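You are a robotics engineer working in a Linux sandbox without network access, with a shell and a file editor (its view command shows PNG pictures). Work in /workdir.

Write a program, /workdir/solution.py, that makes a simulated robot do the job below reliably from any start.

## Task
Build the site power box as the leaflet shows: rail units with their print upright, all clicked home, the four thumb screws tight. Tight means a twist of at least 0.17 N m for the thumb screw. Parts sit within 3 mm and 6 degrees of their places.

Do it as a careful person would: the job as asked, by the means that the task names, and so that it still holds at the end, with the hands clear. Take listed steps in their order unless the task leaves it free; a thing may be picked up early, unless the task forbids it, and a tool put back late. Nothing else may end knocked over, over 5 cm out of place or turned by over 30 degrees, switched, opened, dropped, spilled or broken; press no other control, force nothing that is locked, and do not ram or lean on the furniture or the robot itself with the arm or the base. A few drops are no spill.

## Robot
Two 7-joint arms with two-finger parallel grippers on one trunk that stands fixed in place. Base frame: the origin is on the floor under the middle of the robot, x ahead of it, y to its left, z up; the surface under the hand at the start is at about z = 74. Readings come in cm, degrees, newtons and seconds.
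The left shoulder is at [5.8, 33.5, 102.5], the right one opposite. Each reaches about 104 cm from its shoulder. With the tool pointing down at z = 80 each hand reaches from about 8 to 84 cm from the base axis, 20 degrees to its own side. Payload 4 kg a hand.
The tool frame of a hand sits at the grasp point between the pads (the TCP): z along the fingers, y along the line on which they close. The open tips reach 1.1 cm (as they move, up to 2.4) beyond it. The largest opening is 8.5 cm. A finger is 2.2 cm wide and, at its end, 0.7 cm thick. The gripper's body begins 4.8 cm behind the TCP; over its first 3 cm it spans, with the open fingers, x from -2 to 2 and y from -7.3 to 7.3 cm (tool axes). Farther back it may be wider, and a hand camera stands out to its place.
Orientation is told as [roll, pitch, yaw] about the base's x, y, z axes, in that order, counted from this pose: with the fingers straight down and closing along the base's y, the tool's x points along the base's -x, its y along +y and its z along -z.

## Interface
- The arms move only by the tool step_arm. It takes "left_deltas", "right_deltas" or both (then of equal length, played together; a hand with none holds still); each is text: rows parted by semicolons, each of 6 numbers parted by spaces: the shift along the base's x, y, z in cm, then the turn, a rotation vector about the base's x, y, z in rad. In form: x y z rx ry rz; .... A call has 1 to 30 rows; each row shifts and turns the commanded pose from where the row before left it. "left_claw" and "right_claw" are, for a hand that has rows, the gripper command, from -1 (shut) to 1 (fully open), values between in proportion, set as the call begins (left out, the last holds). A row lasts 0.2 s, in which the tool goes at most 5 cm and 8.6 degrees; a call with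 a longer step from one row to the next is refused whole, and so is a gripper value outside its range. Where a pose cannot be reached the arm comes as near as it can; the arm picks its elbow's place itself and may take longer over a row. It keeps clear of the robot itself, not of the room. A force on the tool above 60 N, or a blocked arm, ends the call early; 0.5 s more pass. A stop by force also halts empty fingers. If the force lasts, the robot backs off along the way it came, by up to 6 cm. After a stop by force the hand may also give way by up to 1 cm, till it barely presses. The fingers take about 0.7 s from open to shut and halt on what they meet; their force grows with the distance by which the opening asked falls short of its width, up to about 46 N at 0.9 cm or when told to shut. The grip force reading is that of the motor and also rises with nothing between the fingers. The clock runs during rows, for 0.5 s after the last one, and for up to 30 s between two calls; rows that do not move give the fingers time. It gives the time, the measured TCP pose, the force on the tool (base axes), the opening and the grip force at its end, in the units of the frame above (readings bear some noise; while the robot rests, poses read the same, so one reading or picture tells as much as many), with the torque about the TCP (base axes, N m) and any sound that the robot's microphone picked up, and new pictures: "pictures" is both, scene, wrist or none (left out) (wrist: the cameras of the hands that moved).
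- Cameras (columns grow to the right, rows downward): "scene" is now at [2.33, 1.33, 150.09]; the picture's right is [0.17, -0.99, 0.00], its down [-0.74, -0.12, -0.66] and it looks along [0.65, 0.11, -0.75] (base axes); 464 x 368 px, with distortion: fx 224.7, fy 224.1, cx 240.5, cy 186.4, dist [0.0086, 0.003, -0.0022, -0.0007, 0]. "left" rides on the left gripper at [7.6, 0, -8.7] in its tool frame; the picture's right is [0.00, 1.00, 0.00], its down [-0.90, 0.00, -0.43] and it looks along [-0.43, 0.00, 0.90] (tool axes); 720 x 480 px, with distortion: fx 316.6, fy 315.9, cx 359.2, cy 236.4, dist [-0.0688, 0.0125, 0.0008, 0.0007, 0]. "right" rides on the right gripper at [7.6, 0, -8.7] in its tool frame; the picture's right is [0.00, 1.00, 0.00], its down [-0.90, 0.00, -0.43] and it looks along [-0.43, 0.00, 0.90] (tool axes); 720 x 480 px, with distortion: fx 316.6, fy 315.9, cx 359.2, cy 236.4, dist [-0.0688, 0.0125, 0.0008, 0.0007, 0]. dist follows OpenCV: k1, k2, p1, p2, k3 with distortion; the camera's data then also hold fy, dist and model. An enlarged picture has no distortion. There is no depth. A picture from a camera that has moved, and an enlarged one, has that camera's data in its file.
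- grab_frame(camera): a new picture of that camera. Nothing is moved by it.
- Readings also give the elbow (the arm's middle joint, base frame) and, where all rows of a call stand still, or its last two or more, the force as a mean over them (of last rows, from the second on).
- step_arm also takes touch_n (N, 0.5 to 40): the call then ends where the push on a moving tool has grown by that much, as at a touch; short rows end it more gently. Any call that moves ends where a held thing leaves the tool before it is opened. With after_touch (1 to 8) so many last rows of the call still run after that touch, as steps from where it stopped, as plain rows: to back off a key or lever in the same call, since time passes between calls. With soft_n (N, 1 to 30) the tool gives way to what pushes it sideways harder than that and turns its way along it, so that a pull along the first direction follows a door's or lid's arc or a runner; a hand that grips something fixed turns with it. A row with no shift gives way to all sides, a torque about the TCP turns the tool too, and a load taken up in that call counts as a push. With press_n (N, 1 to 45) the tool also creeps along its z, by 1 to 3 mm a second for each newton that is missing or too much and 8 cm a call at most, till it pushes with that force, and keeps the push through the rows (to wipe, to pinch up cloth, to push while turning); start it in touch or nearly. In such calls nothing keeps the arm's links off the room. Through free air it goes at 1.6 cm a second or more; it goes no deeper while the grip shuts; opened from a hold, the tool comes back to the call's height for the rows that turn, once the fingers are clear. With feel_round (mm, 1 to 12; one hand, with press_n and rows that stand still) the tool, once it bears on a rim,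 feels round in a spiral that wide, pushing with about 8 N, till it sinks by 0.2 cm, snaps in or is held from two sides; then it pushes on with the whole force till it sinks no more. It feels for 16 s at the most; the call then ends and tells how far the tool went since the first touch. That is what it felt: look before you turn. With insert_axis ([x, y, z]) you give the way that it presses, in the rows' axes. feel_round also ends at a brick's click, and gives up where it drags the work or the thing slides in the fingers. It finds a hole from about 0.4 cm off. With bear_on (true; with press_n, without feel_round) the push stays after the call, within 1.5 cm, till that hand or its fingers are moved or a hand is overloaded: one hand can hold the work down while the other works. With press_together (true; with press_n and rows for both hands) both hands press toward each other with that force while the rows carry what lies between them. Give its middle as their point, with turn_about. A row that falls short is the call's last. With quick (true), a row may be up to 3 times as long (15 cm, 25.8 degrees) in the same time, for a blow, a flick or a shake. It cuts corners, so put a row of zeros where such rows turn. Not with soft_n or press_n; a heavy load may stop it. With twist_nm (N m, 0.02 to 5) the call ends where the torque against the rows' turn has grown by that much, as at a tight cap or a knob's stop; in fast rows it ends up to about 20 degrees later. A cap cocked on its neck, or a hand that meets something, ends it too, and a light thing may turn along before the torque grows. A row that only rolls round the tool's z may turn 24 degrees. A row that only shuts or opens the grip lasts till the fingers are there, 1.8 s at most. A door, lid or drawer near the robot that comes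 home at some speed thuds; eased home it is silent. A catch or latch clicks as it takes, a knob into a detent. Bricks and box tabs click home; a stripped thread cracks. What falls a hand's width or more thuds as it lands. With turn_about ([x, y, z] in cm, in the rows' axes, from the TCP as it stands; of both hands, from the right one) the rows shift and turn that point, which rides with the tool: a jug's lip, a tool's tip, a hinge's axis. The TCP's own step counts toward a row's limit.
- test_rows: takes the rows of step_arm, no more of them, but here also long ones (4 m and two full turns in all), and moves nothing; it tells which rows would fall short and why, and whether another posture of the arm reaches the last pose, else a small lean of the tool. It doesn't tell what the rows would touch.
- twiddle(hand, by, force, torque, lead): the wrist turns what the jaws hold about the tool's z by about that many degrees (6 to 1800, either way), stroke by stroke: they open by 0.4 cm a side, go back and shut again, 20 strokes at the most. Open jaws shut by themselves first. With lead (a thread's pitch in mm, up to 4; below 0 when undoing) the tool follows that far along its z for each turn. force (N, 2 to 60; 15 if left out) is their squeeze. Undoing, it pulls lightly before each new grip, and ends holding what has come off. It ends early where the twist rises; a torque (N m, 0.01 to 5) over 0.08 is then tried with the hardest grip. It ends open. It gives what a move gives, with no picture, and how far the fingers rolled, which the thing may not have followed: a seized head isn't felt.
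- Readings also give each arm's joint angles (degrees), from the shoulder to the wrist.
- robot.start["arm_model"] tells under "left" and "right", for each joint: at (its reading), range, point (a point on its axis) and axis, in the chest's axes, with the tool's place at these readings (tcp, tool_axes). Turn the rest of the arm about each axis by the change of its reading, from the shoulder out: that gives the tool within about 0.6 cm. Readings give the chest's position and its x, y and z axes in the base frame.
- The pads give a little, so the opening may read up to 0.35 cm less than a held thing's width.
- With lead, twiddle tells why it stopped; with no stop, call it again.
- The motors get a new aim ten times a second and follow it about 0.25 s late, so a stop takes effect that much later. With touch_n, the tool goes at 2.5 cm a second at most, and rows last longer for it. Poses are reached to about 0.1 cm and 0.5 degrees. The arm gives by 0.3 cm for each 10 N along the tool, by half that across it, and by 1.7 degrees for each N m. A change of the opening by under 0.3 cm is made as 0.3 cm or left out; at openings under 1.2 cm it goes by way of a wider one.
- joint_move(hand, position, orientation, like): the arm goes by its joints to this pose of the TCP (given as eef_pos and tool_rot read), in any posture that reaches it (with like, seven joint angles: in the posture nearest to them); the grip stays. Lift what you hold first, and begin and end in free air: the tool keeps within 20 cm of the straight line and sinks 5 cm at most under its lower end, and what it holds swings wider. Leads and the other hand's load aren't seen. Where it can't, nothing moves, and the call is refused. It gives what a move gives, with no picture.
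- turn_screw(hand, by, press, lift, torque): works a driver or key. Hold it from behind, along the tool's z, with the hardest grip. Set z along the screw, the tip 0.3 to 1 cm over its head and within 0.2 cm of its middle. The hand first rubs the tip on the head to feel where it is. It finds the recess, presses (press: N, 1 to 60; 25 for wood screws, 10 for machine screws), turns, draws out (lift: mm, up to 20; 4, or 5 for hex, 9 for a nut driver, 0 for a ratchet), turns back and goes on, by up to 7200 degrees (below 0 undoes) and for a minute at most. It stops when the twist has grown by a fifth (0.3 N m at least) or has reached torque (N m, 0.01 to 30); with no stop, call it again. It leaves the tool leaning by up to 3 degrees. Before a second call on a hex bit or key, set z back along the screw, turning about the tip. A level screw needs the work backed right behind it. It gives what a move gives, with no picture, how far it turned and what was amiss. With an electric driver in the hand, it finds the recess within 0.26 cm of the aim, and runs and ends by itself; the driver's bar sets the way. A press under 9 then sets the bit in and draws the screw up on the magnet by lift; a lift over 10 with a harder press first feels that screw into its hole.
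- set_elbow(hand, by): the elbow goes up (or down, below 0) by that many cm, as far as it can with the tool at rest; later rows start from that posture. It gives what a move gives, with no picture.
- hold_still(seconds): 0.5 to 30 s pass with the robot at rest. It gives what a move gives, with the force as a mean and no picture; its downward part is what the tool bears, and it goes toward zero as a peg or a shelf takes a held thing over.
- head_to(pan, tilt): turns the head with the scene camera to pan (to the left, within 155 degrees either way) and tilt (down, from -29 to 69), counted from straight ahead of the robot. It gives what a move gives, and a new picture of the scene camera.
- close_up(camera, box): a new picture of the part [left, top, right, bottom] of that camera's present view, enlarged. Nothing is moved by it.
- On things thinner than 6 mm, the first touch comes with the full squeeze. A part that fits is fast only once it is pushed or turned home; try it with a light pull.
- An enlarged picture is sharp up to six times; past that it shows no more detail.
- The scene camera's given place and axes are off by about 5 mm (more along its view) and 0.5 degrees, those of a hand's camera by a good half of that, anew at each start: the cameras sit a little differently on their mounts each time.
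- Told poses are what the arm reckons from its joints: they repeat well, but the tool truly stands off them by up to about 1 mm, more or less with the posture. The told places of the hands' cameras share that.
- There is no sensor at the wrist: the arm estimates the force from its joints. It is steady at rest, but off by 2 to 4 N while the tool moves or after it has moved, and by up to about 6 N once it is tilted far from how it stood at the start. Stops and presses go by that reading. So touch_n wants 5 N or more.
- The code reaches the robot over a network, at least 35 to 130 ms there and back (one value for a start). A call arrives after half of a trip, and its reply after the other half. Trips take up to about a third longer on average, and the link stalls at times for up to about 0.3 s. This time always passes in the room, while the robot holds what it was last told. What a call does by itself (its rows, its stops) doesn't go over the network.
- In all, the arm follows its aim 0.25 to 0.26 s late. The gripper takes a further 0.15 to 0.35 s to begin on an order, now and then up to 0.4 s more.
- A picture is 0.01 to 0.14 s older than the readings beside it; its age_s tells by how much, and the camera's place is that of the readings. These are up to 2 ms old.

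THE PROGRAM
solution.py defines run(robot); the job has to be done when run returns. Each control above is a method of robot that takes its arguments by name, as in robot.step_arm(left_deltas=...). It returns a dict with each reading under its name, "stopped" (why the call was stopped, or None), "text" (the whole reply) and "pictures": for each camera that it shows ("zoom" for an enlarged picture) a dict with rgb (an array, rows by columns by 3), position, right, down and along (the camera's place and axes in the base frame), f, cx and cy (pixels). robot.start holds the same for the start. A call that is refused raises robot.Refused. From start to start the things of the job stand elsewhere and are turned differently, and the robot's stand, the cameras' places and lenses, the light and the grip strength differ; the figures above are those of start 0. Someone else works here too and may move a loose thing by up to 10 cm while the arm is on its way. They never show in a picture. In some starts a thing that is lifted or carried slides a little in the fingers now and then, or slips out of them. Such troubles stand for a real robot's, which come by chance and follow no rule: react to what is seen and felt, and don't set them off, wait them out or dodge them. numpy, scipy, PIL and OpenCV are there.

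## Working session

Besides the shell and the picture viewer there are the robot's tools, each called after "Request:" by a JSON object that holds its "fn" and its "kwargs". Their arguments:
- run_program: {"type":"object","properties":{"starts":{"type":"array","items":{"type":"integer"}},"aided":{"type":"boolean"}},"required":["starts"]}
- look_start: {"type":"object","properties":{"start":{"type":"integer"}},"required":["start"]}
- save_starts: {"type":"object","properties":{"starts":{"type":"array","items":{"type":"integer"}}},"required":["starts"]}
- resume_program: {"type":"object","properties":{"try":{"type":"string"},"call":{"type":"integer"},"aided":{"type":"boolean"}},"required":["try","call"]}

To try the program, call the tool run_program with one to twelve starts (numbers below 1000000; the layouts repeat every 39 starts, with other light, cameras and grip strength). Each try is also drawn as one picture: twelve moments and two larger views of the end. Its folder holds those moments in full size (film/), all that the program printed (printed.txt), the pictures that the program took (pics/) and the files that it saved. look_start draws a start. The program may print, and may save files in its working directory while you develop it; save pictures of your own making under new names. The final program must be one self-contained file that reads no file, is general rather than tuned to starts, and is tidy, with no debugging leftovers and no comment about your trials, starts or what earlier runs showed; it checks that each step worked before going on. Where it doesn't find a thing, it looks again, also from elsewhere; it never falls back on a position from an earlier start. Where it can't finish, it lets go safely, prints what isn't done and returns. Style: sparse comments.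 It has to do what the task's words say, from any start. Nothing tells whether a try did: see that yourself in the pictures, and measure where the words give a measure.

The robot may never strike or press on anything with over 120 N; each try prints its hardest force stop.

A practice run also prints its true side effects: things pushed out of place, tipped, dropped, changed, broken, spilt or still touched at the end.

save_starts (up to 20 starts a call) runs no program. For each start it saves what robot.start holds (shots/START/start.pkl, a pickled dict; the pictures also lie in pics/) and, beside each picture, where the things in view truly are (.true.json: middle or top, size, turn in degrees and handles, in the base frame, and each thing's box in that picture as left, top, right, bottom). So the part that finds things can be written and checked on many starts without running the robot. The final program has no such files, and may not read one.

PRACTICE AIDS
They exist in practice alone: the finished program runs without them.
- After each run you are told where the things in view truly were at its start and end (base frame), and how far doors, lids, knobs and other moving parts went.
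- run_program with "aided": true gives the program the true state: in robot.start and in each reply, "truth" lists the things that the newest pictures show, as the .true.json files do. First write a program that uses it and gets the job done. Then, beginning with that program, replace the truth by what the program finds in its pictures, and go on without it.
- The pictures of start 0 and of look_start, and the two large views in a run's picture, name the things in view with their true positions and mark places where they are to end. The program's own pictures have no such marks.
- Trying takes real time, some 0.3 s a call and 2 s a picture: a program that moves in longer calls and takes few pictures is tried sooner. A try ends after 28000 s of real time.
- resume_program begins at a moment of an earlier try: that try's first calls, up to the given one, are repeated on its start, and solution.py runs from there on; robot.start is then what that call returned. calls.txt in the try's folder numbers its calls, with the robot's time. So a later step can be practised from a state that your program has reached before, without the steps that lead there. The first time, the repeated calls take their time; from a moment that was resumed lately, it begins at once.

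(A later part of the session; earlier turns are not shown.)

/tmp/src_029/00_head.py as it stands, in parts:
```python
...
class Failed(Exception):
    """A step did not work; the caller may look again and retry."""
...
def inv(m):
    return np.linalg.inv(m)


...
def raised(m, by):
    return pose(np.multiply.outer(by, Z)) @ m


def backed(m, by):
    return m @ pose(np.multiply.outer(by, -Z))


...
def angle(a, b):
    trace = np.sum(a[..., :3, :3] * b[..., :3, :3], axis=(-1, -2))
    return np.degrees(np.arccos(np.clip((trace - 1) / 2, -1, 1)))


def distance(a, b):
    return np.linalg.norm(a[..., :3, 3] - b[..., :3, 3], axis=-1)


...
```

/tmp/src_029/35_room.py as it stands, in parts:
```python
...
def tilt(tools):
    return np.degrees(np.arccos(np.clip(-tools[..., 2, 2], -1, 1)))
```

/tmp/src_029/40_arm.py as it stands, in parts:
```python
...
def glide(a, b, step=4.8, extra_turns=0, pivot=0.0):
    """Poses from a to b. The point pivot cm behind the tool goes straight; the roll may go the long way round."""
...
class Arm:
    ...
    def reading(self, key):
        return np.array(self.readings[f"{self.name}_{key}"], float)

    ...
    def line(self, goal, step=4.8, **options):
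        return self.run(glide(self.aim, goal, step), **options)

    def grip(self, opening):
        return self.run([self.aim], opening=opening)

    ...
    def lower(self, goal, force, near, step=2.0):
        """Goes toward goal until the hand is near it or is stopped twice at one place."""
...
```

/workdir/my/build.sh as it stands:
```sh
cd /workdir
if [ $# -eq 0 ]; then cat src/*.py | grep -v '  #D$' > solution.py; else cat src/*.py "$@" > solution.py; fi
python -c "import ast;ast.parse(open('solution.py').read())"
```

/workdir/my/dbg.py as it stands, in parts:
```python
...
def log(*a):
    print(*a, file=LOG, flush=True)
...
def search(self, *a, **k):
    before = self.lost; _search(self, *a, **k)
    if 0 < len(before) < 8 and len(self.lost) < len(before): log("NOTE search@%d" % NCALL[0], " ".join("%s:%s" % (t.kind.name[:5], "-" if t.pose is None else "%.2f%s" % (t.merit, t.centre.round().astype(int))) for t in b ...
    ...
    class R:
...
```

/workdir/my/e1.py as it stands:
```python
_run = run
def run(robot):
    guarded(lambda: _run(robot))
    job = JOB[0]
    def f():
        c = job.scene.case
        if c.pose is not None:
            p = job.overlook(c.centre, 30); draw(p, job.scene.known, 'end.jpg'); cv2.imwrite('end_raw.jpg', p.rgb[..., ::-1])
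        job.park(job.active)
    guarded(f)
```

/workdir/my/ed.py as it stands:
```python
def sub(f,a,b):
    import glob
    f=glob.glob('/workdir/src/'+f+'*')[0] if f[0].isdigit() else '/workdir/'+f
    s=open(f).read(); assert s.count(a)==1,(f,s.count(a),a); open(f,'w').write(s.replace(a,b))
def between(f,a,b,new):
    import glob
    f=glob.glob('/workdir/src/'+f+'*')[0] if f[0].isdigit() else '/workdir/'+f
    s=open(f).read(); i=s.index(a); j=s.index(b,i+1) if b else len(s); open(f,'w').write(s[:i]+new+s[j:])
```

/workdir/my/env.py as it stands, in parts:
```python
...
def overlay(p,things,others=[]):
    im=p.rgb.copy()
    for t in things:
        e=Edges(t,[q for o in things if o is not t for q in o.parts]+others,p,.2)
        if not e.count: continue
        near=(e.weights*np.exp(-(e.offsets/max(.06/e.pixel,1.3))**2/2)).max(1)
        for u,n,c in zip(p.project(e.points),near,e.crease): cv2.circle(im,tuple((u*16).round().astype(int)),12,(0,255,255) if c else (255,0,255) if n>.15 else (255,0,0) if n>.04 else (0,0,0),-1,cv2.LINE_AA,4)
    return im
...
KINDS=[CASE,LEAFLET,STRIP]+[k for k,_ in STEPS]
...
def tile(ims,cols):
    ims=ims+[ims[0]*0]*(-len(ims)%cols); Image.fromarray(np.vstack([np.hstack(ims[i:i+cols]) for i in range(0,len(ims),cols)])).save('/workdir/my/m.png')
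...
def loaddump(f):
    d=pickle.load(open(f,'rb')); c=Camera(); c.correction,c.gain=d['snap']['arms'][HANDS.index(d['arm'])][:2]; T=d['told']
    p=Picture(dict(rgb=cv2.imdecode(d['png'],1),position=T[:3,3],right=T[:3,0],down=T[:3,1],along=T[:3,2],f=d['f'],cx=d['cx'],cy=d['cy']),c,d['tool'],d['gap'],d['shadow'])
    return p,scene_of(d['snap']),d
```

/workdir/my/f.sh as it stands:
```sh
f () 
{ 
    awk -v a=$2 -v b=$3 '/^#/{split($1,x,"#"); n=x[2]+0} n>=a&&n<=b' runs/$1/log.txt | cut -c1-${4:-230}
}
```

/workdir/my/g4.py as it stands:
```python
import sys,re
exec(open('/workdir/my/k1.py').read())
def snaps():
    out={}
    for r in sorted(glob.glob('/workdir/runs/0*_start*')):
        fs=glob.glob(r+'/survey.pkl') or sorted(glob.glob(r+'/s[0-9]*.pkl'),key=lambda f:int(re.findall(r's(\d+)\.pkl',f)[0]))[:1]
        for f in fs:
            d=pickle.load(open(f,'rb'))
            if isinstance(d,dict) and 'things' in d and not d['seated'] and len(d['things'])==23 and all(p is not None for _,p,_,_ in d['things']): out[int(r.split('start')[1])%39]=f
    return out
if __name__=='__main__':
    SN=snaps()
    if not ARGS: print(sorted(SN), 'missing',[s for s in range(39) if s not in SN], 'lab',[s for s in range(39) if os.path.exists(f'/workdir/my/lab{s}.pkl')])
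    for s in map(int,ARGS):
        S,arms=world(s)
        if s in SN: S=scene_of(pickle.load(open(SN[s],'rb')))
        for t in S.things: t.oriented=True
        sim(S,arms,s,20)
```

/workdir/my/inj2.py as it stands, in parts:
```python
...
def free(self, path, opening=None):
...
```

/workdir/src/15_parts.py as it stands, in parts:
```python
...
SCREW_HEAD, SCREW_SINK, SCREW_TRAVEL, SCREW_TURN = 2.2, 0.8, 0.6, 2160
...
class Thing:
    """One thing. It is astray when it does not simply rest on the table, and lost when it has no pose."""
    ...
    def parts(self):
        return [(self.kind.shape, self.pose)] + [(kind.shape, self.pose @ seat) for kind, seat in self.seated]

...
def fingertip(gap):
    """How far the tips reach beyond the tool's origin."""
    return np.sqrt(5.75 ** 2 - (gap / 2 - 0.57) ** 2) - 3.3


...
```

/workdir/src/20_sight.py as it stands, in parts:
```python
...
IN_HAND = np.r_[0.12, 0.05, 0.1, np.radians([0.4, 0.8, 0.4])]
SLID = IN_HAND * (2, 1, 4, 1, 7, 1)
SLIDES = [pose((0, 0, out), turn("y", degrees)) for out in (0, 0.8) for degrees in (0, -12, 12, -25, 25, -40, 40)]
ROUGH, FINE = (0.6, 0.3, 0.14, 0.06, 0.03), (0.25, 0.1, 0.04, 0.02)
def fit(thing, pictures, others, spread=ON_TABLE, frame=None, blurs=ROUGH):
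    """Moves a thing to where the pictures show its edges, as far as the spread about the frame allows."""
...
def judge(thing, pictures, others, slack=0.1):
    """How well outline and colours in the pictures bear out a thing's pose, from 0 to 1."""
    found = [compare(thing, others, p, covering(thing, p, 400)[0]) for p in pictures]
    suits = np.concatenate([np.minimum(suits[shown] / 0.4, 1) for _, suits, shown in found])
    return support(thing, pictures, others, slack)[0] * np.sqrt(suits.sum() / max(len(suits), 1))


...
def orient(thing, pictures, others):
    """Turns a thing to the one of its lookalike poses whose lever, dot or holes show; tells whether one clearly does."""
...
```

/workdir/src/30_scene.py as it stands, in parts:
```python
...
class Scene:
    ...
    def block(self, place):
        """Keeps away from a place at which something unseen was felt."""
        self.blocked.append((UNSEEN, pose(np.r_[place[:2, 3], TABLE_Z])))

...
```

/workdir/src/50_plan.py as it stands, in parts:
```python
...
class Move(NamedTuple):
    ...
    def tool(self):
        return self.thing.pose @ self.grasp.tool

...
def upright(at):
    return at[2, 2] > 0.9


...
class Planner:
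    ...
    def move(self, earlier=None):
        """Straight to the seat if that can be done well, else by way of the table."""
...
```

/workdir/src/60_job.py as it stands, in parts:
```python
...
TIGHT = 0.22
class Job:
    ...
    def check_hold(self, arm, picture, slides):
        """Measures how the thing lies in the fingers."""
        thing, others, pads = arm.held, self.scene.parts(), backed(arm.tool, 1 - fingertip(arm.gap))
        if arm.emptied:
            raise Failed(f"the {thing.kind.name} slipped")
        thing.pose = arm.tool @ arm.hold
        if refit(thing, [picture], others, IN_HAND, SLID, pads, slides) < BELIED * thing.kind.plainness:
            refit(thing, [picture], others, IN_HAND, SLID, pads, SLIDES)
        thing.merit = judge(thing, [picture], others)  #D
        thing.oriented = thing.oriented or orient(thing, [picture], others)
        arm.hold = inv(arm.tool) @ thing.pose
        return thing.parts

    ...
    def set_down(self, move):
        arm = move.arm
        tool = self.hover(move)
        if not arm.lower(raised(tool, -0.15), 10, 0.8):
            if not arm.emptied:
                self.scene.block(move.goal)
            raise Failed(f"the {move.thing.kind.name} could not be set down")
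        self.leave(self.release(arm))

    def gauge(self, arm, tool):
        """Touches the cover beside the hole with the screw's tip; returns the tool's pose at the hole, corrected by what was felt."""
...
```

```bash
cd /workdir; . my/f.sh; f 031_start282 200 214 170 | grep -E "TAKE|look|hold|touch_n=10|lost|FAIL"; f 031_start284 259 274 170 | grep -E "TAKE|look|hold|touch_n=10|lost|FAIL"; f 031_start286 304 318 170| grep -E "TAKE|look|hold|touch_n=10|lost|FAIL"; cat > /tmp/a.py <<'EOF'
exec(open('/workdir/my/env.py').read())
np.set_printoptions(precision=2,suppress=True)
ims=[]
for r,n in ((282,206),(284,266),(286,311)):
    p,S,d=loaddump(f'/workdir/runs/031_start{r}/p{n}.pkl'); k=KINDS[d['held']]; pads=backed(d['tool'],1-fingertip(d['gap'])); O=S.parts()
    t=Thing(k,d['tool']@d['hold']); fit(t,[p],O,IN_HAND,pads,FINE); R=[]
    for c in SLIDES:
        u=Thing(k,pads@c@inv(pads)@d['tool']@d['hold']); fit(u,[p],O,SLID,pads); R.append((judge(u,[p],O),u))
    u=max(R,key=lambda r:r[0])[1]
    ims+=[cv2.resize(i[240:440,210:510],None,fx=1.6,fy=1.6,interpolation=cv2.INTER_CUBIC) for i in (p.rgb,overlay(p,[t],O),overlay(p,[u],O))]
tile(ims,3)
EOF
python /tmp/a.py
```

```text
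  look v206 odd [] 
  hold 0.74 [-0.09  0.06  0.01] [ 0.2 -0.1  0.1] 
#208 421s step_ Rdeltas=2 touch_n=10 | [ 55.95 -29.53  76.4 ] t0 F[1. 0. 1.] g4.47  
  look v212 odd [] circui 0.83 d0.09o ; yellow 0.86 d0.15o ; blue o 0.65 d0.16o ; blue o 0.63 d0.00 ; circui 0.66 d0.10o 
TAKE circuit breaker right cost 6.4 w4.5 tilt 45/45 [ 54.9  -23.76  74.9 ] t90 h37  -> [55.5 -9.6 74. ] t0 h-89
  look v260 odd [] earth  0.89 d0.03o ; yellow 0.95 d0.02 ; blue o 0.96 d0.07o ; thumb  0.72 d0.05o 
TAKE earth block right cost 8.2 w4.5 tilt 0/0 [ 36.62 -28.28  74.9 ] t90 h124  -> [ 61.48 -25.09  74.9 ] t90 h34
  look v266 odd [] 
  hold 0.81 [ 0.04  0.01 -0.08] [-0.1 -0.5  0. ] 
#268 522s step_ Rdeltas=2 touch_n=10 | [ 62.26 -30.77  76.86] t0 F[ 0. -2.  2.] g4.48  
  look v272 odd [] case 0.69 d0.03o ; yellow 0.60 d0.08 ; blue o 0.77 d0.10o ; earth  0.86 d0.03o 
TAKE earth block right cost 5.9 w4.5 tilt 45/45 [ 61.5  -25.05  74.9 ] t90 h34  -> [ 61.9 -24.6  74. ] t0 h-90
  look v305 odd [] circui 0.91 d0.14o ; yellow 0.76 d0.16 ; thumb  0.89 d0.09o 
TAKE circuit breaker right cost 6.9 w4.5 tilt 0/0 [ 51.33 -14.14  74.9 ] t90 h140  -> [57.43 -9.79 74.9 ] t90 h50
  look v311 odd [] thumb  0.81 d0.03o 
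  hold 0.58 [0.03 0.06 0.06] [ 0.1 -0.1  0.1] 
#313 595s step_ Rdeltas=2 touch_n=10 | [ 59.8  -15.03  76.45] t0 F[-0.  0.  0.] g4.52  
  look v317 odd [] case 0.83 d0.12o ; yellow 0.90 d0.10 ; thumb  0.87 d0.09o ; circui 0.90 d0.12o 
TAKE circuit breaker right cost 6.0 w4.5 tilt 45/45 [57.4  -9.89 74.9 ] t90 h50  -> [55.3 -9.4 74. ] t0 h-90
```

View /workdir/my/m.png

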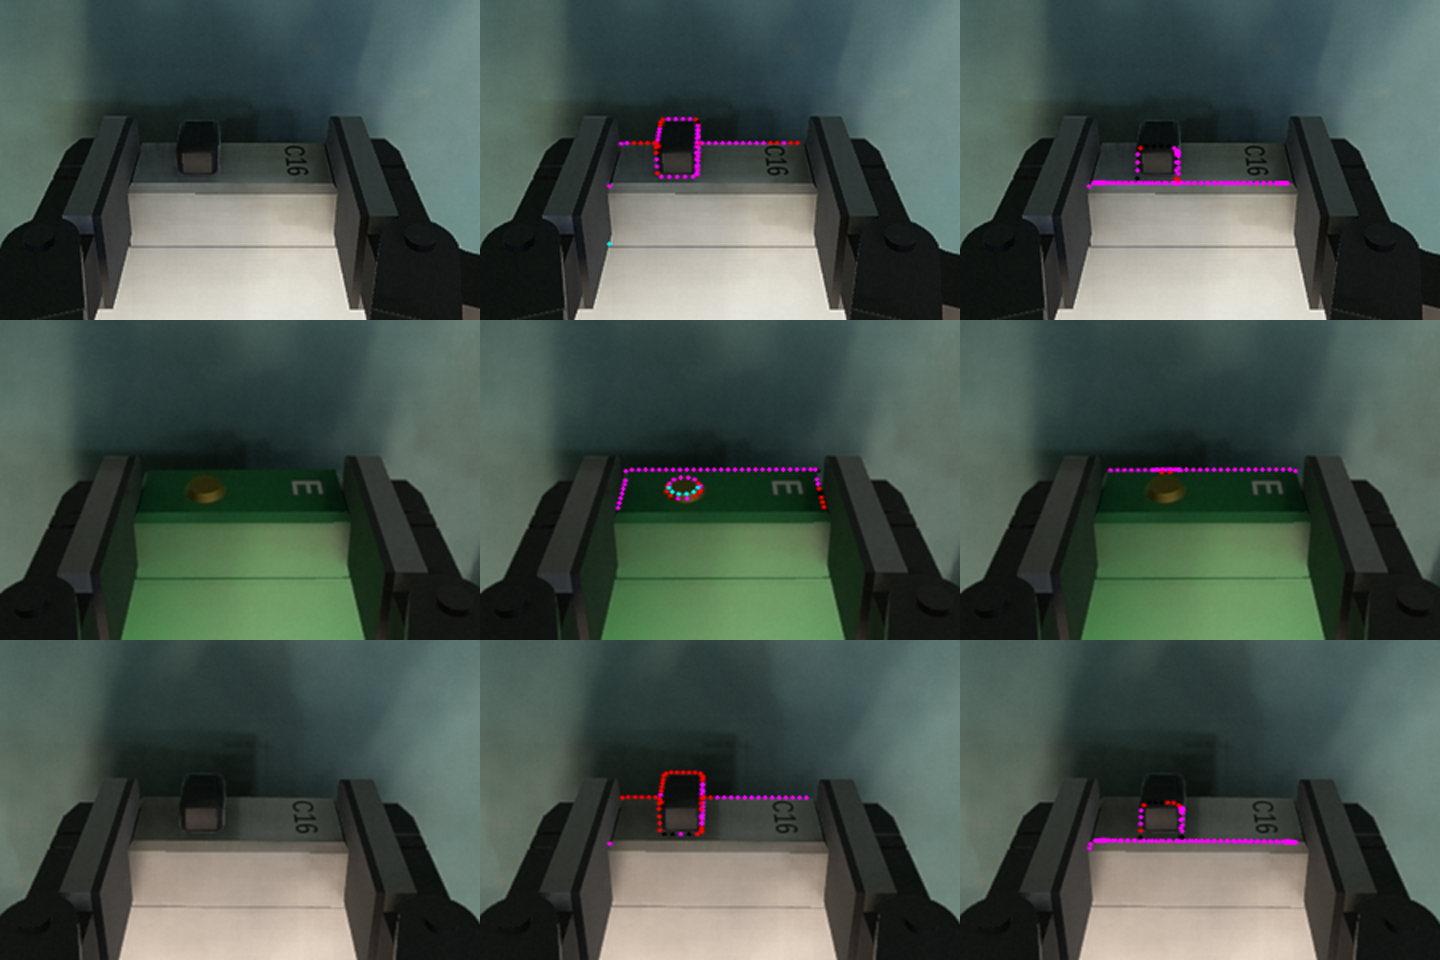

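```bash
cd /workdir; . my/f.sh; tail -5 runs/031_start292/calls.txt | cut -c1-300; f 031_start292 484 550 140 | grep -E "deltas=8|twist|claw=-1" | grep -v "claw=-1" | awk 'NR%2==1 || /twist/' | cut -c1-110; echo; f 031_start292 568 629 140 | grep -E "deltas=8|twist" | awk 'NR%2==1 || /twist/'| cut -c1-110; for r in runs/029_* runs/030_* runs/031_* runs/026_*; do grep -h twist_nm $r/log.txt | sed -E 's/.*STOP +([0-9]+).*/\1/; s/^#.*/-/' | tr '\n' ' '; echo -n "| "; done; grep -l crack runs/*/log.txt
```

```text
743 1605.7 s step_arm
744 1606.9 s step_arm
745 1610.0 s step_arm
746 1610.2 s close_up
747 1613.7 s step_arm
#490 1057s step_ Rdeltas=8 | [59.86 -8.01 83.37] t0 F[-3. -2. -1.] g2.16  
#494 1065s step_ Rdeltas=8 | [59.85 -8.01 83.35] t0 F[-6. -6. -1.] g2.16  
#498 1075s step_ Rdeltas=8 | [59.84 -8.01 83.41] t0 F[-5. -5. -0.] g2.16  
#502 1084s step_ Rdeltas=8 | [59.85 -8.03 83.42] t0 F[-5. -4. -0.] g2.16  
#506 1093s step_ Rdeltas=8 | [59.85 -7.95 83.39] t0 F[-4. -4. -0.] g2.16  
#510 1102s step_ Rdeltas=8 | [59.86 -7.97 83.36] t0 F[-4. -3. -0.] g2.16  
#514 1112s step_ Rdeltas=8 | [59.87 -7.94 83.42] t0 F[-2. -2.  0.] g2.21  
#518 1121s step_ Rdeltas=8 | [59.86 -7.96 83.41] t0 F[-3. -4.  1.] g2.21  
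#522 1130s step_ Rdeltas=8 | [59.85 -7.9  83.34] t0 F[-2. -4.  0.] g2.21  
#526 1139s step_ Rdeltas=8 | [59.86 -7.97 83.42] t0 F[-6. -4. -1.] g2.21  
#530 1149s step_ Rdeltas=8 | [59.86 -7.91 83.42] t0 F[-3. -3. -0.] g2.21  
#534 1158s step_ Rdeltas=8 | [59.88 -7.75 83.37] t0 F[-2. -0.  0.] g2.16  
#538 1166s step_ Rdeltas=8 | [59.88 -7.58 83.5 ] t0 F[0. 1. 1.] g2.21  
#542 1175s step_ Rdeltas=8 twist_nm=0.22 | [59.96 -7.7  83.45] t0 F[ 2.  2. -0.] g2.21  
#547 1185s step_ Rdeltas=8 twist_nm=0.22 | [59.89 -7.76 83.44] t0 F[-1.  0.  1.] g2.21 STOP  2 : the torque gr

#574 1241s step_ Rdeltas=8 | [43.88 -6.59 83.4 ] t0 F[-0. -4.  1.] g2.16  
#578 1250s step_ Rdeltas=8 | [43.85 -6.6  83.42] t0 F[-4. -6. -0.] g2.16  
#582 1259s step_ Rdeltas=8 | [43.8  -6.55 83.41] t0 F[-3. -5.  1.] g2.16  
#586 1268s step_ Rdeltas=8 | [43.79 -6.46 83.41] t0 F[-5. -6. -1.] g2.16  
#590 1277s step_ Rdeltas=8 | [43.79 -6.41 83.34] t0 F[-5. -3. -1.] g2.16  
#594 1286s step_ Rdeltas=8 | [43.72 -6.4  83.33] t0 F[-2. -4. -1.] g2.16  
#598 1296s step_ Rdeltas=8 | [43.74 -6.32 83.4 ] t0 F[-7. -3.  1.] g2.16  
#602 1304s step_ Rdeltas=8 | [43.73 -6.32 83.41] t0 F[-6. -2.  0.] g2.16  
#606 1314s step_ Rdeltas=8 | [43.77 -6.32 83.34] t0 F[-6. -4.  1.] g2.16  
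#610 1323s step_ Rdeltas=8 | [43.72 -6.34 83.34] t0 F[-6. -3.  0.] g2.16  
#614 1332s step_ Rdeltas=8 | [43.75 -6.32 83.42] t0 F[-8. -2. -1.] g2.16  
#618 1341s step_ Rdeltas=8 | [43.75 -6.3  83.42] t0 F[-8.  0.  1.] g2.16  
#622 1349s step_ Rdeltas=8 | [43.73 -6.16 83.56] t0 F[-4. -4. -0.] g2.21  
#626 1357s step_ Rdeltas=8 twist_nm=0.22 | [43.77 -6.28 83.44] t0 F[-3.  2. -0.] g2.16 STOP  7 : the torque gr
| 2 4 7 2 | 2 3 2 2 | 2 2 2 4 | 2 3 2 2 | 2 2 2 2 | 2 2 5 8 | 2 2 2 2 | | | 2 2 6 3 | 2 2 2 3 | | 3 5 - 2 2 | | | 2 3 2 2 | 3 2 2 2 | 2 2 2 2 | 2 2 2 3 | 3 2 2 2 | 7 5 7 2 | 3 - 2 7 2 | 4 2 2 3 | 2 2 2 | 2 2 2 2 | 2 2 2 | 2 7 7 3 | 2 2 2 | 2 3 2 | | - - 2 3 2 2 | 
```

```bash
cd /workdir; cat > /tmp/e.py <<'EOF'
from ed import *
sub('60','''        thing.oriented = thing.oriented or orient(thing, [picture], others)
''','''        thing.oriented = thing.oriented or upright(thing.pose) and orient(thing, [picture], others)
''')
sub('60','''        if not arm.lower(raised(tool, -0.15), 10, 0.8):
            if not arm.emptied:
                self.scene.block(move.goal)
            raise Failed(f"the {move.thing.kind.name} could not be set down")
''','''        arm.lower(raised(tool, -0.15), 10, 0.8)
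        if arm.emptied:
            raise Failed(f"the {move.thing.kind.name} slipped")
        if distance(arm.tool, tool) > 1.25:
            self.scene.block(move.goal)
            raise Failed(f"the {move.thing.kind.name} could not be set down")
''')
EOF
PYTHONPATH=/workdir/my python /tmp/e.py
cat > my/tw.py <<'EOF'
def run_down(self, arm, stroke):
    step = angle(stroke[0], stroke[1]); tz = lambda: "%.2f" % arm.reading("ft_torque")[2]
    def height():
        if tilt(stroke[0]) > 1: return
        arm.line(raised(stroke[0], 2.5)); arm.grip(0.0)
        arm.lower(raised(stroke[0], 1.8), 10, 0.2); arm.lower(raised(stroke[0], 0.3), 10, 0, 0.1)
        log("TH %.2f" % (arm.tool[2, 3] - stroke[0][2, 3]))
        arm.line(raised(stroke[0], 2.5)); arm.grip(SCREW_HEAD + 1); arm.line(stroke[0])
    height()
    for turned in np.arange(0, SCREW_TURN + 600, step * (len(stroke) - 1)):
        arm.grip(0.0); t = [tz()]
        slow = round(22 / step)
        r = arm.line(stroke[slow], 1.7, twist_nm=TIGHT)["stopped"]; t.append(tz()); a = angle(arm.tool, stroke[0])
        arm.free(glide(arm.aim, stroke[slow]) + stroke[slow + 1:]); t.append(tz())
        arm.grip(SCREW_HEAD + 1); t.append(tz())
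        arm.free(stroke[-2::-1]); t.append(tz())
        log("TW", arm.name, len(stroke), int(round(turned)), re.search(r"row (\d+)", r)[1] if r else "-", "%.0f" % a, *t)
    height()
Job.run_down = run_down
EOF
bash my/build.sh my/dbg.py my/e1.py my/tw.py; python my/g4.py 16 2>&1 | tail -3; python - <<'EOF'
exec(''.join(open(f).read() for f in sorted(__import__('glob').glob('/workdir/src/*.py'))))
print(fingertip(0),fingertip(2.2))
EOF
```

```text
16 [59. 23.] n 34 t83 thum:FAIL[99.  0. 75.]t0
2.4216780755299405 2.425521810280701
```

```bash
cd /workdir; sed -i 's/arm.lower(raised(stroke\[0\], 1.8), 10, 0.2); //' my/tw.py; bash my/build.sh my/dbg.py my/e1.py my/tw.py; tail -20 solution.py | head -8
```

```text
    guarded(f)
def run_down(self, arm, stroke):
    step = angle(stroke[0], stroke[1]); tz = lambda: "%.2f" % arm.reading("ft_torque")[2]
    def height():
        if tilt(stroke[0]) > 1: return
        arm.line(raised(stroke[0], 2.5)); arm.grip(0.0)
        arm.lower(raised(stroke[0], 0.3), 10, 0, 0.1)
        log("TH %.2f" % (arm.tool[2, 3] - stroke[0][2, 3]))
```

Request:
{"fn": "run_program", "kwargs": {"starts": [289,291,294,295,296,297,298,299]}}

```text
start 289: the program ran to its end; ended at 351 s after 169 calls; force stops 0; side effects: none; picture: runs/032_start289/film.png
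truly, at the start (base frame, cm): power box case middle [59.0, 23.1, 76.7], turned 68.0 degrees; copper busbar middle [35.3, 11.2, 75.4], turned -83.0 degrees; cable gland middle [34.2, 26.4, 75.7], turned -126.0 degrees; power box cover middle [61.8, 57.8, 76.2], turned 35.0 degrees; main switch middle [63.9, -19.3, 75.8], turned -165.0 degrees; earth leakage trip middle [57.1, 1.3, 75.8], turned 92.0 degrees; surge arrester middle [52.3, -23.9, 74.9], turned 172.0 degrees; supply lamp middle [43.2, -21.0, 74.9], turned 174.0 degrees; circuit breaker middle [48.9, -5.4, 74.9], turned -96.0 degrees; circuit breaker middle [50.5, -10.2, 77.4], turned -90.0 degrees; circuit breaker middle [52.2, -37.1, 74.9], turned 6.0 degrees; neutral block middle [34.1, -10.4, 74.9], turned -56.0 degrees; earth block middle [68.2, -6.2, 74.9], turned -106.0 degrees; yellow site outlet middle [39.3, -1.8, 76.6], turned -173.0 degrees; blue site outlet middle [77.1, -22.7, 76.6], turned -152.0 degrees; blue site outlet middle [35.7, -27.8, 76.6], turned 53.0 degrees
truly, at the end (base frame, cm): power box case middle [59.0, 23.1, 76.7], turned 68.0 degrees; copper busbar middle [59.6, 22.8, 76.0], turned -112.0 degrees; cable gland middle [53.7, 9.9, 77.7], turned -112.0 degrees; power box cover middle [61.8, 57.8, 76.2], turned 35.0 degrees; main switch middle [51.5, 15.7, 78.0], turned 68.0 degrees; earth leakage trip middle [53.0, 19.4, 78.0], turned 68.0 degrees; surge arrester middle [54.1, 22.3, 77.6], turned 68.0 degrees; supply lamp middle [53.1, -22.0, 74.9], turned -88.0 degrees; circuit breaker middle [48.9, -5.4, 74.9], turned -96.0 degrees; circuit breaker middle [50.5, -10.2, 77.4], turned -90.0 degrees; circuit breaker middle [52.2, -37.1, 74.9], turned 6.0 degrees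; neutral block middle [34.1, -10.4, 74.9], turned -56.0 degrees; earth block middle [68.2, -6.2, 74.9], turned -106.0 degrees; yellow site outlet middle [39.3, -1.8, 76.6], turned -173.0 degrees; blue site outlet middle [77.1, -22.7, 76.6], turned -152.0 degrees; blue site outlet middle [35.7, -27.8, 76.6], turned 53.0 degrees
Stopped: can't multiply sequence by non-int of type 'numpy.bool'.
Not done: supply lamp not fitted, circuit breaker not fitted, circuit breaker not fitted, circuit breaker not fitted, neutral block not fitted, earth block not fitted, yellow outlet not fitted, blue outlet not fitted, blue outlet not fitted, cover not fitted, thumb screw not tight, thumb screw not tight, thumb screw not tight, thumb screw not tight, window not fitted
calls 166 cpu 109 real 633
calls 169 cpu 110 real 641

start 291: the program ran to its end; ended at 2001 s after 967 calls; force stops 0; side effects: none; picture: runs/032_start291/film.png
truly, at the start (base frame, cm): power box case middle [60.0, 5.0, 76.7], turned -90.0 degrees; copper busbar middle [41.2, -3.1, 75.4], turned 111.0 degrees; cable gland middle [36.6, 20.9, 75.7], turned 124.0 degrees; power box cover middle [73.7, 44.8, 76.2], turned 109.0 degrees; main switch middle [75.0, 0.4, 75.8], turned 18.0 degrees; earth leakage trip middle [66.8, -27.2, 75.8], turned 164.0 degrees; surge arrester middle [54.3, -20.7, 74.9], turned 85.0 degrees; supply lamp middle [64.6, -43.0, 74.9], turned -104.0 degrees; circuit breaker middle [54.8, -12.9, 77.4], turned -102.0 degrees; circuit breaker middle [72.0, -39.1, 74.9], turned -79.0 degrees; circuit breaker middle [51.8, -26.7, 74.9], turned 119.0 degrees; neutral block middle [80.3, -25.5, 74.9], turned 133.0 degrees; earth block middle [52.2, -39.3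, 74.9], turned -109.0 degrees; yellow site outlet middle [65.8, -15.9, 76.6], turned -128.0 degrees; blue site outlet middle [38.1, -23.4, 76.6], turned 0.0 degrees; blue site outlet middle [38.8, -36.1, 76.6], turned -138.0 degrees
truly, at the end (base frame, cm): power box case middle [60.1, 5.1, 76.7], turned -90.0 degrees; copper busbar middle [59.4, 5.1, 76.0], turned -90.0 degrees; cable gland middle [60.2, 19.4, 77.7], turned 90.0 degrees; power box cover middle [60.1, 5.1, 81.0], turned -90.0 degrees; main switch middle [64.3, 14.8, 78.0], turned -90.0 degrees; earth leakage trip middle [64.3, 10.8, 78.0], turned -90.0 degrees; surge arrester middle [64.3, 7.7, 77.6], turned -90.0 degrees; supply lamp middle [64.3, 5.5, 77.6], turned -90.0 degrees; circuit breaker middle [64.3, 3.3, 78.0], turned -90.0 degrees; circuit breaker middle [64.3, -1.1, 78.0], turned -90.0 degrees; circuit breaker middle [64.3, 1.1, 78.0], turned -90.0 degrees; neutral block middle [64.3, -3.3, 77.6], turned -90.0 degrees; earth block middle [64.3, -5.5, 77.6], turned -90.0 degrees; yellow site outlet middle [54.7, 12.7, 78.5], turned -90.0 degrees; blue site outlet middle [54.7, -2.5, 78.5], turned -90.0 degrees; blue site outlet middle [54.7, 5.1, 78.5], turned -90.0 degrees
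The power box is built.
calls 963 cpu 290 real 3319
calls 966 cpu 291 real 3325

start 294: the program ran to its end; ended at 574 s after 287 calls; force stops 0; side effects: none; picture: runs/032_start294/film.png
truly, at the start (base frame, cm): power box case middle [58.5, -6.4, 76.7], turned 88.0 degrees; copper busbar middle [30.4, -19.7, 75.4], turned -77.0 degrees; cable gland middle [43.3, 2.0, 75.7], turned 0.0 degrees; power box cover middle [53.5, 28.8, 76.2], turned -98.0 degrees; main switch middle [55.0, -25.5, 77.4], turned -92.0 degrees; earth leakage trip middle [54.3, -33.3, 75.8], turned -83.0 degrees; surge arrester middle [49.8, -41.8, 74.9], turned 159.0 degrees; supply lamp middle [48.4, -54.8, 74.9], turned -5.0 degrees; circuit breaker middle [65.2, -30.2, 74.9], turned 35.0 degrees; circuit breaker middle [42.2, -34.6, 74.9], turned 42.0 degrees; circuit breaker middle [59.1, -53.9, 74.9], turned 121.0 degrees; neutral block middle [74.8, -36.5, 74.9], turned 97.0 degrees; earth block middle [30.9, -57.3, 74.9], turned 15.0 degrees; yellow site outlet middle [31.0, -4.5, 76.6], turned -79.0 degrees; blue site outlet middle [31.3, -39.3, 76.6], turned 18.0 degrees; blue site outlet middle [39.6, -54.6, 76.6], turned 47.0 degrees
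truly, at the end (base frame, cm): power box case middle [58.6, -6.4, 76.7], turned 88.0 degrees; copper busbar middle [59.3, -6.4, 76.0], turned -92.0 degrees; cable gland middle [58.1, -20.7, 77.7], turned 88.0 degrees; power box cover middle [53.5, 28.8, 76.2], turned -98.0 degrees; main switch middle [54.0, -16.0, 78.0], turned 88.0 degrees; earth leakage trip middle [54.2, -12.0, 78.0], turned 88.0 degrees; surge arrester middle [54.3, -8.9, 77.6], turned 88.0 degrees; supply lamp middle [54.3, -6.7, 77.6], turned 88.0 degrees; circuit breaker middle [54.4, -4.5, 78.0], turned 88.0 degrees; circuit breaker middle [54.5, -2.3, 78.0], turned 88.0 degrees; circuit breaker middle [54.6, -0.1, 78.0], turned 88.0 degrees; neutral block middle [69.4, -34.6, 74.9], turned -115.0 degrees; earth block middle [30.9, -57.3, 74.9], turned 15.0 degrees; yellow site outlet middle [31.0, -4.5, 76.6], turned -79.0 degrees; blue site outlet middle [31.3, -39.3, 76.6], turned 18.0 degrees; blue site outlet middle [39.6, -54.6, 76.6], turned 47.0 degrees
Stopped: can't multiply sequence by non-int of type 'numpy.bool'.
Not done: neutral block not fitted, earth block not fitted, yellow outlet not fitted, blue outlet not fitted, blue outlet not fitted, cover not fitted, thumb screw not tight, thumb screw not tight, thumb screw not tight, thumb screw not tight, window not fitted
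calls 284 cpu 149 real 913
calls 287 cpu 150 real 918

start 295: the program ran to its end; ended at 360 s after 175 calls; force stops 0; side effects: none; picture: runs/032_start295/film.png
truly, at the start (base frame, cm): power box case middle [53.4, -1.1, 76.7], turned -86.0 degrees; copper busbar middle [35.6, -6.5, 75.4], turned -90.0 degrees; cable gland middle [34.4, -25.0, 75.7], turned -48.0 degrees; power box cover middle [65.8, 33.3, 76.2], turned -95.0 degrees; main switch middle [69.2, -22.8, 77.4], turned -85.0 degrees; earth leakage trip middle [71.6, -56.4, 75.8], turned 72.0 degrees; surge arrester middle [74.3, -35.7, 74.9], turned 11.0 degrees; supply lamp middle [66.7, -40.0, 74.9], turned -123.0 degrees; circuit breaker middle [55.3, -22.1, 77.4], turned -99.0 degrees; circuit breaker middle [70.3, -13.3, 74.9], turned 128.0 degrees; circuit breaker middle [53.0, -36.9, 74.9], turned -59.0 degrees; neutral block middle [34.8, -34.6, 74.9], turned -87.0 degrees; earth block middle [48.8, -55.6, 74.9], turned 163.0 degrees; yellow site outlet middle [42.8, -26.6, 76.6], turned 96.0 degrees; blue site outlet middle [37.2, -51.1, 76.6], turned 23.0 degrees; blue site outlet middle [41.1, -42.1, 76.6], turned 8.0 degrees
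truly, at the end (base frame, cm): power box case middle [53.4, -1.1, 76.7], turned -86.0 degrees; copper busbar middle [52.7, -1.1, 76.0], turned 94.0 degrees; cable gland middle [52.4, 13.2, 77.7], turned 94.0 degrees; power box cover middle [65.8, 33.3, 76.2], turned -95.0 degrees; main switch middle [57.0, 8.9, 78.0], turned -86.0 degrees; earth leakage trip middle [57.2, 4.9, 78.0], turned -86.0 degrees; surge arrester middle [71.6, -28.4, 74.9], turned 105.0 degrees; supply lamp middle [66.7, -40.0, 74.9], turned -123.0 degrees; circuit breaker middle [55.3, -22.1, 77.4], turned -99.0 degrees; circuit breaker middle [70.3, -13.3, 74.9], turned 128.0 degrees; circuit breaker middle [53.0, -36.9, 74.9], turned -59.0 degrees; neutral block middle [34.8, -34.6, 74.9], turned -87.0 degrees; earth block middle [48.8, -55.6, 74.9], turned 163.0 degrees; yellow site outlet middle [42.8, -26.6, 76.6], turned 96.0 degrees; blue site outlet middle [37.2, -51.1, 76.6], turned 23.0 degrees; blue site outlet middle [41.1, -42.1, 76.6], turned 8.0 degrees
Stopped: can't multiply sequence by non-int of type 'numpy.bool'.
Not done: surge arrester not fitted, supply lamp not fitted, circuit breaker not fitted, circuit breaker not fitted, circuit breaker not fitted, neutral block not fitted, earth block not fitted, yellow outlet not fitted, blue outlet not fitted, blue outlet not fitted, cover not fitted, thumb screw not tight, thumb screw not tight, thumb screw not tight, thumb screw not tight, window not fitted
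calls 172 cpu 101 real 634
calls 175 cpu 102 real 641

start 296: the program ran to its end; ended at 2401 s after 1111 calls; force stops 0; side effects: none; picture: runs/032_start296/film.png
truly, at the start (base frame, cm): power box case middle [69.0, 12.3, 76.7], turned -78.0 degrees; copper busbar middle [42.3, 9.0, 75.4], turned 94.0 degrees; cable gland middle [42.1, -4.8, 75.7], turned 112.0 degrees; power box cover middle [76.6, 54.6, 76.2], turned -80.0 degrees; main switch middle [69.7, -39.6, 75.8], turned 63.0 degrees; earth leakage trip middle [57.8, -39.1, 75.8], turned -136.0 degrees; surge arrester middle [81.0, -21.7, 77.0], turned -90.0 degrees; supply lamp middle [86.6, -31.5, 74.9], turned -162.0 degrees; circuit breaker middle [58.4, -26.1, 74.9], turned -86.0 degrees; circuit breaker middle [46.0, -37.9, 74.9], turned -164.0 degrees; circuit breaker middle [56.3, -10.7, 74.9], turned 177.0 degrees; neutral block middle [76.7, -12.3, 74.9], turned -161.0 degrees; earth block middle [67.8, -28.6, 77.0], turned -15.0 degrees; yellow site outlet middle [48.3, -16.7, 76.6], turned -59.0 degrees; blue site outlet middle [66.0, -13.0, 76.6], turned 97.0 degrees; blue site outlet middle [48.0, -27.5, 76.6], turned -94.0 degrees
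truly, at the end (base frame, cm): power box case middle [69.1, 12.2, 76.7], turned -78.0 degrees; copper busbar middle [68.5, 12.1, 76.0], turned -78.0 degrees; cable gland middle [66.2, 26.2, 77.7], turned 102.0 degrees; power box cover middle [69.1, 12.1, 81.0], turned -78.0 degrees; main switch middle [71.3, 22.5, 78.0], turned -78.0 degrees; earth leakage trip middle [72.1, 18.6, 78.0], turned -78.0 degrees; surge arrester middle [72.7, 15.6, 77.6], turned -78.0 degrees; supply lamp middle [73.2, 13.4, 77.6], turned -78.0 degrees; circuit breaker middle [74.1, 9.1, 78.0], turned -78.0 degrees; circuit breaker middle [73.6, 11.3, 78.0], turned -78.0 degrees; circuit breaker middle [74.5, 6.9, 78.0], turned -78.0 degrees; neutral block middle [75.0, 4.8, 77.6], turned -78.0 degrees; earth block middle [75.4, 2.6, 77.6], turned -78.0 degrees; yellow site outlet middle [62.3, 18.5, 78.5], turned -78.0 degrees; blue site outlet middle [63.9, 11.0, 78.5], turned -78.0 degrees; blue site outlet middle [65.4, 3.6, 78.5], turned -78.0 degrees
The power box is built.
calls 1108 cpu 278 real 3882
calls 1111 cpu 278 real 3888

start 297: the program ran to its end; ended at 1685 s after 811 calls; force stops 0; side effects: none; picture: runs/032_start297/film.png
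truly, at the start (base frame, cm): power box case middle [55.0, 0.0, 76.7], turned -90.0 degrees; copper busbar middle [35.2, 0.4, 75.4], turned -89.0 degrees; cable gland middle [39.9, 8.4, 75.7], turned 138.0 degrees; power box cover middle [58.5, 30.9, 76.2], turned -90.0 degrees; main switch middle [53.6, -49.2, 75.8], turned -88.0 degrees; earth leakage trip middle [63.3, -26.1, 75.8], turned -171.0 degrees; surge arrester middle [68.5, -37.1, 74.9], turned 110.0 degrees; supply lamp middle [52.2, -22.2, 74.9], turned -77.0 degrees; circuit breaker middle [53.8, -32.6, 74.9], turned 13.0 degrees; circuit breaker middle [32.4, -38.1, 74.9], turned 3.0 degrees; circuit breaker middle [69.8, -10.6, 74.9], turned 2.0 degrees; neutral block middle [65.7, -50.2, 74.9], turned -155.0 degrees; earth block middle [45.8, -42.6, 74.9], turned -1.0 degrees; yellow site outlet middle [39.1, -14.4, 76.6], turned 41.0 degrees; blue site outlet middle [41.4, -27.6, 76.6], turned 53.0 degrees; blue site outlet middle [36.4, -50.2, 76.6], turned -118.0 degrees
truly, at the end (base frame, cm): power box case middle [55.2, 0.0, 76.7], turned -90.0 degrees; copper busbar middle [54.5, 0.0, 76.0], turned 90.0 degrees; cable gland middle [55.1, 14.3, 77.7], turned 91.0 degrees; power box cover middle [55.2, 0.0, 81.0], turned -90.0 degrees; main switch middle [59.3, 9.7, 78.0], turned -90.0 degrees; earth leakage trip middle [59.4, 5.7, 78.0], turned -90.0 degrees; surge arrester middle [59.4, 2.6, 77.6], turned -90.0 degrees; supply lamp middle [59.4, 0.4, 77.6], turned -90.0 degrees; circuit breaker middle [59.4, -1.8, 78.0], turned -90.0 degrees; circuit breaker middle [59.4, -4.0, 78.0], turned -90.0 degrees; circuit breaker middle [59.4, -6.2, 78.0], turned -90.0 degrees; neutral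 block middle [59.4, -8.4, 77.6], turned -90.0 degrees; earth block middle [59.5, -10.6, 77.6], turned -90.0 degrees; yellow site outlet middle [49.8, 7.6, 78.5], turned -89.0 degrees; blue site outlet middle [49.8, 0.0, 78.5], turned -89.0 degrees; blue site outlet middle [49.8, -7.6, 78.5], turned -89.0 degrees
Stopped: the right arm finds no way.
Not done: thumb screw not tight, window not fitted
calls 808 cpu 253 real 2666
calls 811 cpu 253 real 2672

start 298: the program ran to its end; ended at 663 s after 345 calls; force stops 0; side effects: none; picture: runs/032_start298/film.png
truly, at the start (base frame, cm): power box case middle [55.0, 5.0, 76.7], turned -90.0 degrees; copper busbar middle [36.1, 5.3, 75.4], turned -98.0 degrees; cable gland middle [48.0, 24.4, 75.7], turned -110.0 degrees; power box cover middle [54.3, 48.2, 76.2], turned 89.0 degrees; main switch middle [71.4, -13.9, 75.8], turned 61.0 degrees; earth leakage trip middle [73.1, -26.0, 75.8], turned -106.0 degrees; surge arrester middle [54.7, -48.9, 74.9], turned 173.0 degrees; supply lamp middle [54.7, -16.2, 74.9], turned -164.0 degrees; circuit breaker middle [75.6, -39.9, 74.9], turned -16.0 degrees; circuit breaker middle [35.7, -43.7, 74.9], turned -166.0 degrees; circuit breaker middle [36.8, -16.6, 74.9], turned 70.0 degrees; neutral block middle [32.6, -30.0, 74.9], turned -169.0 degrees; earth block middle [50.2, -34.2, 74.9], turned 179.0 degrees; yellow site outlet middle [45.4, -44.0, 76.6], turned -79.0 degrees; blue site outlet middle [47.0, -23.8, 76.6], turned -100.0 degrees; blue site outlet middle [61.6, -29.5, 76.6], turned 178.0 degrees
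truly, at the end (base frame, cm): power box case middle [55.0, 5.0, 76.7], turned -90.0 degrees; copper busbar middle [54.4, 5.0, 76.0], turned 90.0 degrees; cable gland middle [55.1, 19.4, 77.7], turned -90.0 degrees; power box cover middle [54.3, 48.2, 76.2], turned 89.0 degrees; main switch middle [59.2, 14.7, 78.0], turned -90.0 degrees; earth leakage trip middle [59.2, 10.7, 78.0], turned -90.0 degrees; surge arrester middle [59.2, 7.6, 77.6], turned -90.0 degrees; supply lamp middle [67.6, -14.2, 74.9], turned -74.0 degrees; circuit breaker middle [75.6, -39.9, 74.9], turned -16.0 degrees; circuit breaker middle [35.7, -43.7, 74.9], turned -166.0 degrees; circuit breaker middle [36.8, -16.6, 74.9], turned 70.0 degrees; neutral block middle [32.6, -30.0, 74.9], turned -169.0 degrees; earth block middle [50.2, -34.2, 74.9], turned 179.0 degrees; yellow site outlet middle [45.4, -44.0, 76.6], turned -79.0 degrees; blue site outlet middle [47.0, -23.8, 76.6], turned -100.0 degrees; blue site outlet middle [61.6, -29.5, 76.6], turned 178.0 degrees
Stopped: can't multiply sequence by non-int of type 'numpy.bool'.
Not done: supply lamp not fitted, circuit breaker not fitted, circuit breaker not fitted, circuit breaker not fitted, neutral block not fitted, earth block not fitted, yellow outlet not fitted, blue outlet not fitted, blue outlet not fitted, cover not fitted, thumb screw not tight, thumb screw not tight, thumb screw not tight, thumb screw not tight, window not fitted
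calls 342 cpu 172 real 1020
calls 345 cpu 173 real 1026

start 299: the program ran to its end; ended at 328 s after 156 calls; force stops 0; side effects: none; picture: runs/032_start299/film.png
truly, at the start (base frame, cm): power box case middle [54.5, 5.4, 76.7], turned -89.0 degrees; copper busbar middle [33.1, 11.4, 75.4], turned -76.0 degrees; cable gland middle [39.2, 20.3, 75.7], turned -1.0 degrees; power box cover middle [65.3, 48.1, 76.2], turned -171.0 degrees; main switch middle [65.5, -17.4, 77.4], turned -82.0 degrees; earth leakage trip middle [62.0, -23.0, 77.4], turned -90.0 degrees; surge arrester middle [53.4, -43.1, 74.9], turned 11.0 degrees; supply lamp middle [64.6, -30.0, 74.9], turned 17.0 degrees; circuit breaker middle [70.0, -2.2, 74.9], turned 145.0 degrees; circuit breaker middle [35.9, -1.3, 74.9], turned 10.0 degrees; circuit breaker middle [45.0, -30.8, 74.9], turned -71.0 degrees; neutral block middle [68.8, -40.1, 74.9], turned -96.0 degrees; earth block middle [71.2, -30.8, 74.9], turned -163.0 degrees; yellow site outlet middle [51.9, -15.2, 76.6], turned -99.0 degrees; blue site outlet middle [33.3, -28.8, 76.6], turned -85.0 degrees; blue site outlet middle [42.7, -44.1, 76.6], turned -118.0 degrees
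truly, at the end (base frame, cm): power box case middle [54.5, 5.4, 76.7], turned -89.0 degrees; copper busbar middle [53.8, 5.4, 76.0], turned 91.0 degrees; cable gland middle [54.4, 19.7, 77.7], turned -89.0 degrees; power box cover middle [65.3, 48.1, 76.2], turned -171.0 degrees; main switch middle [58.6, 15.2, 78.0], turned -89.0 degrees; earth leakage trip middle [58.7, 11.2, 78.0], turned -89.0 degrees; surge arrester middle [58.7, 8.1, 77.6], turned -89.0 degrees; supply lamp middle [60.8, -28.7, 74.9], turned -101.0 degrees; circuit breaker middle [70.0, -2.2, 74.9], turned 145.0 degrees; circuit breaker middle [35.9, -1.3, 74.9], turned 10.0 degrees; circuit breaker middle [45.0, -30.8, 74.9], turned -71.0 degrees; neutral block middle [68.8, -40.1, 74.9], turned -96.0 degrees; earth block middle [71.3, -30.8, 74.9], turned -164.0 degrees; yellow site outlet middle [51.9, -15.2, 76.6], turned -99.0 degrees; blue site outlet middle [33.3, -28.8, 76.6], turned -85.0 degrees; blue site outlet middle [42.7, -44.1, 76.6], turned -118.0 degrees
Stopped: can't multiply sequence by non-int of type 'numpy.bool'.
Not done: supply lamp not fitted, circuit breaker not fitted, circuit breaker not fitted, circuit breaker not fitted, neutral block not fitted, earth block not fitted, yellow outlet not fitted, blue outlet not fitted, blue outlet not fitted, cover not fitted, thumb screw not tight, thumb screw not tight, thumb screw not tight, thumb screw not tight, window not fitted
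calls 153 cpu 113 real 605
calls 156 cpu 113 real 611
```

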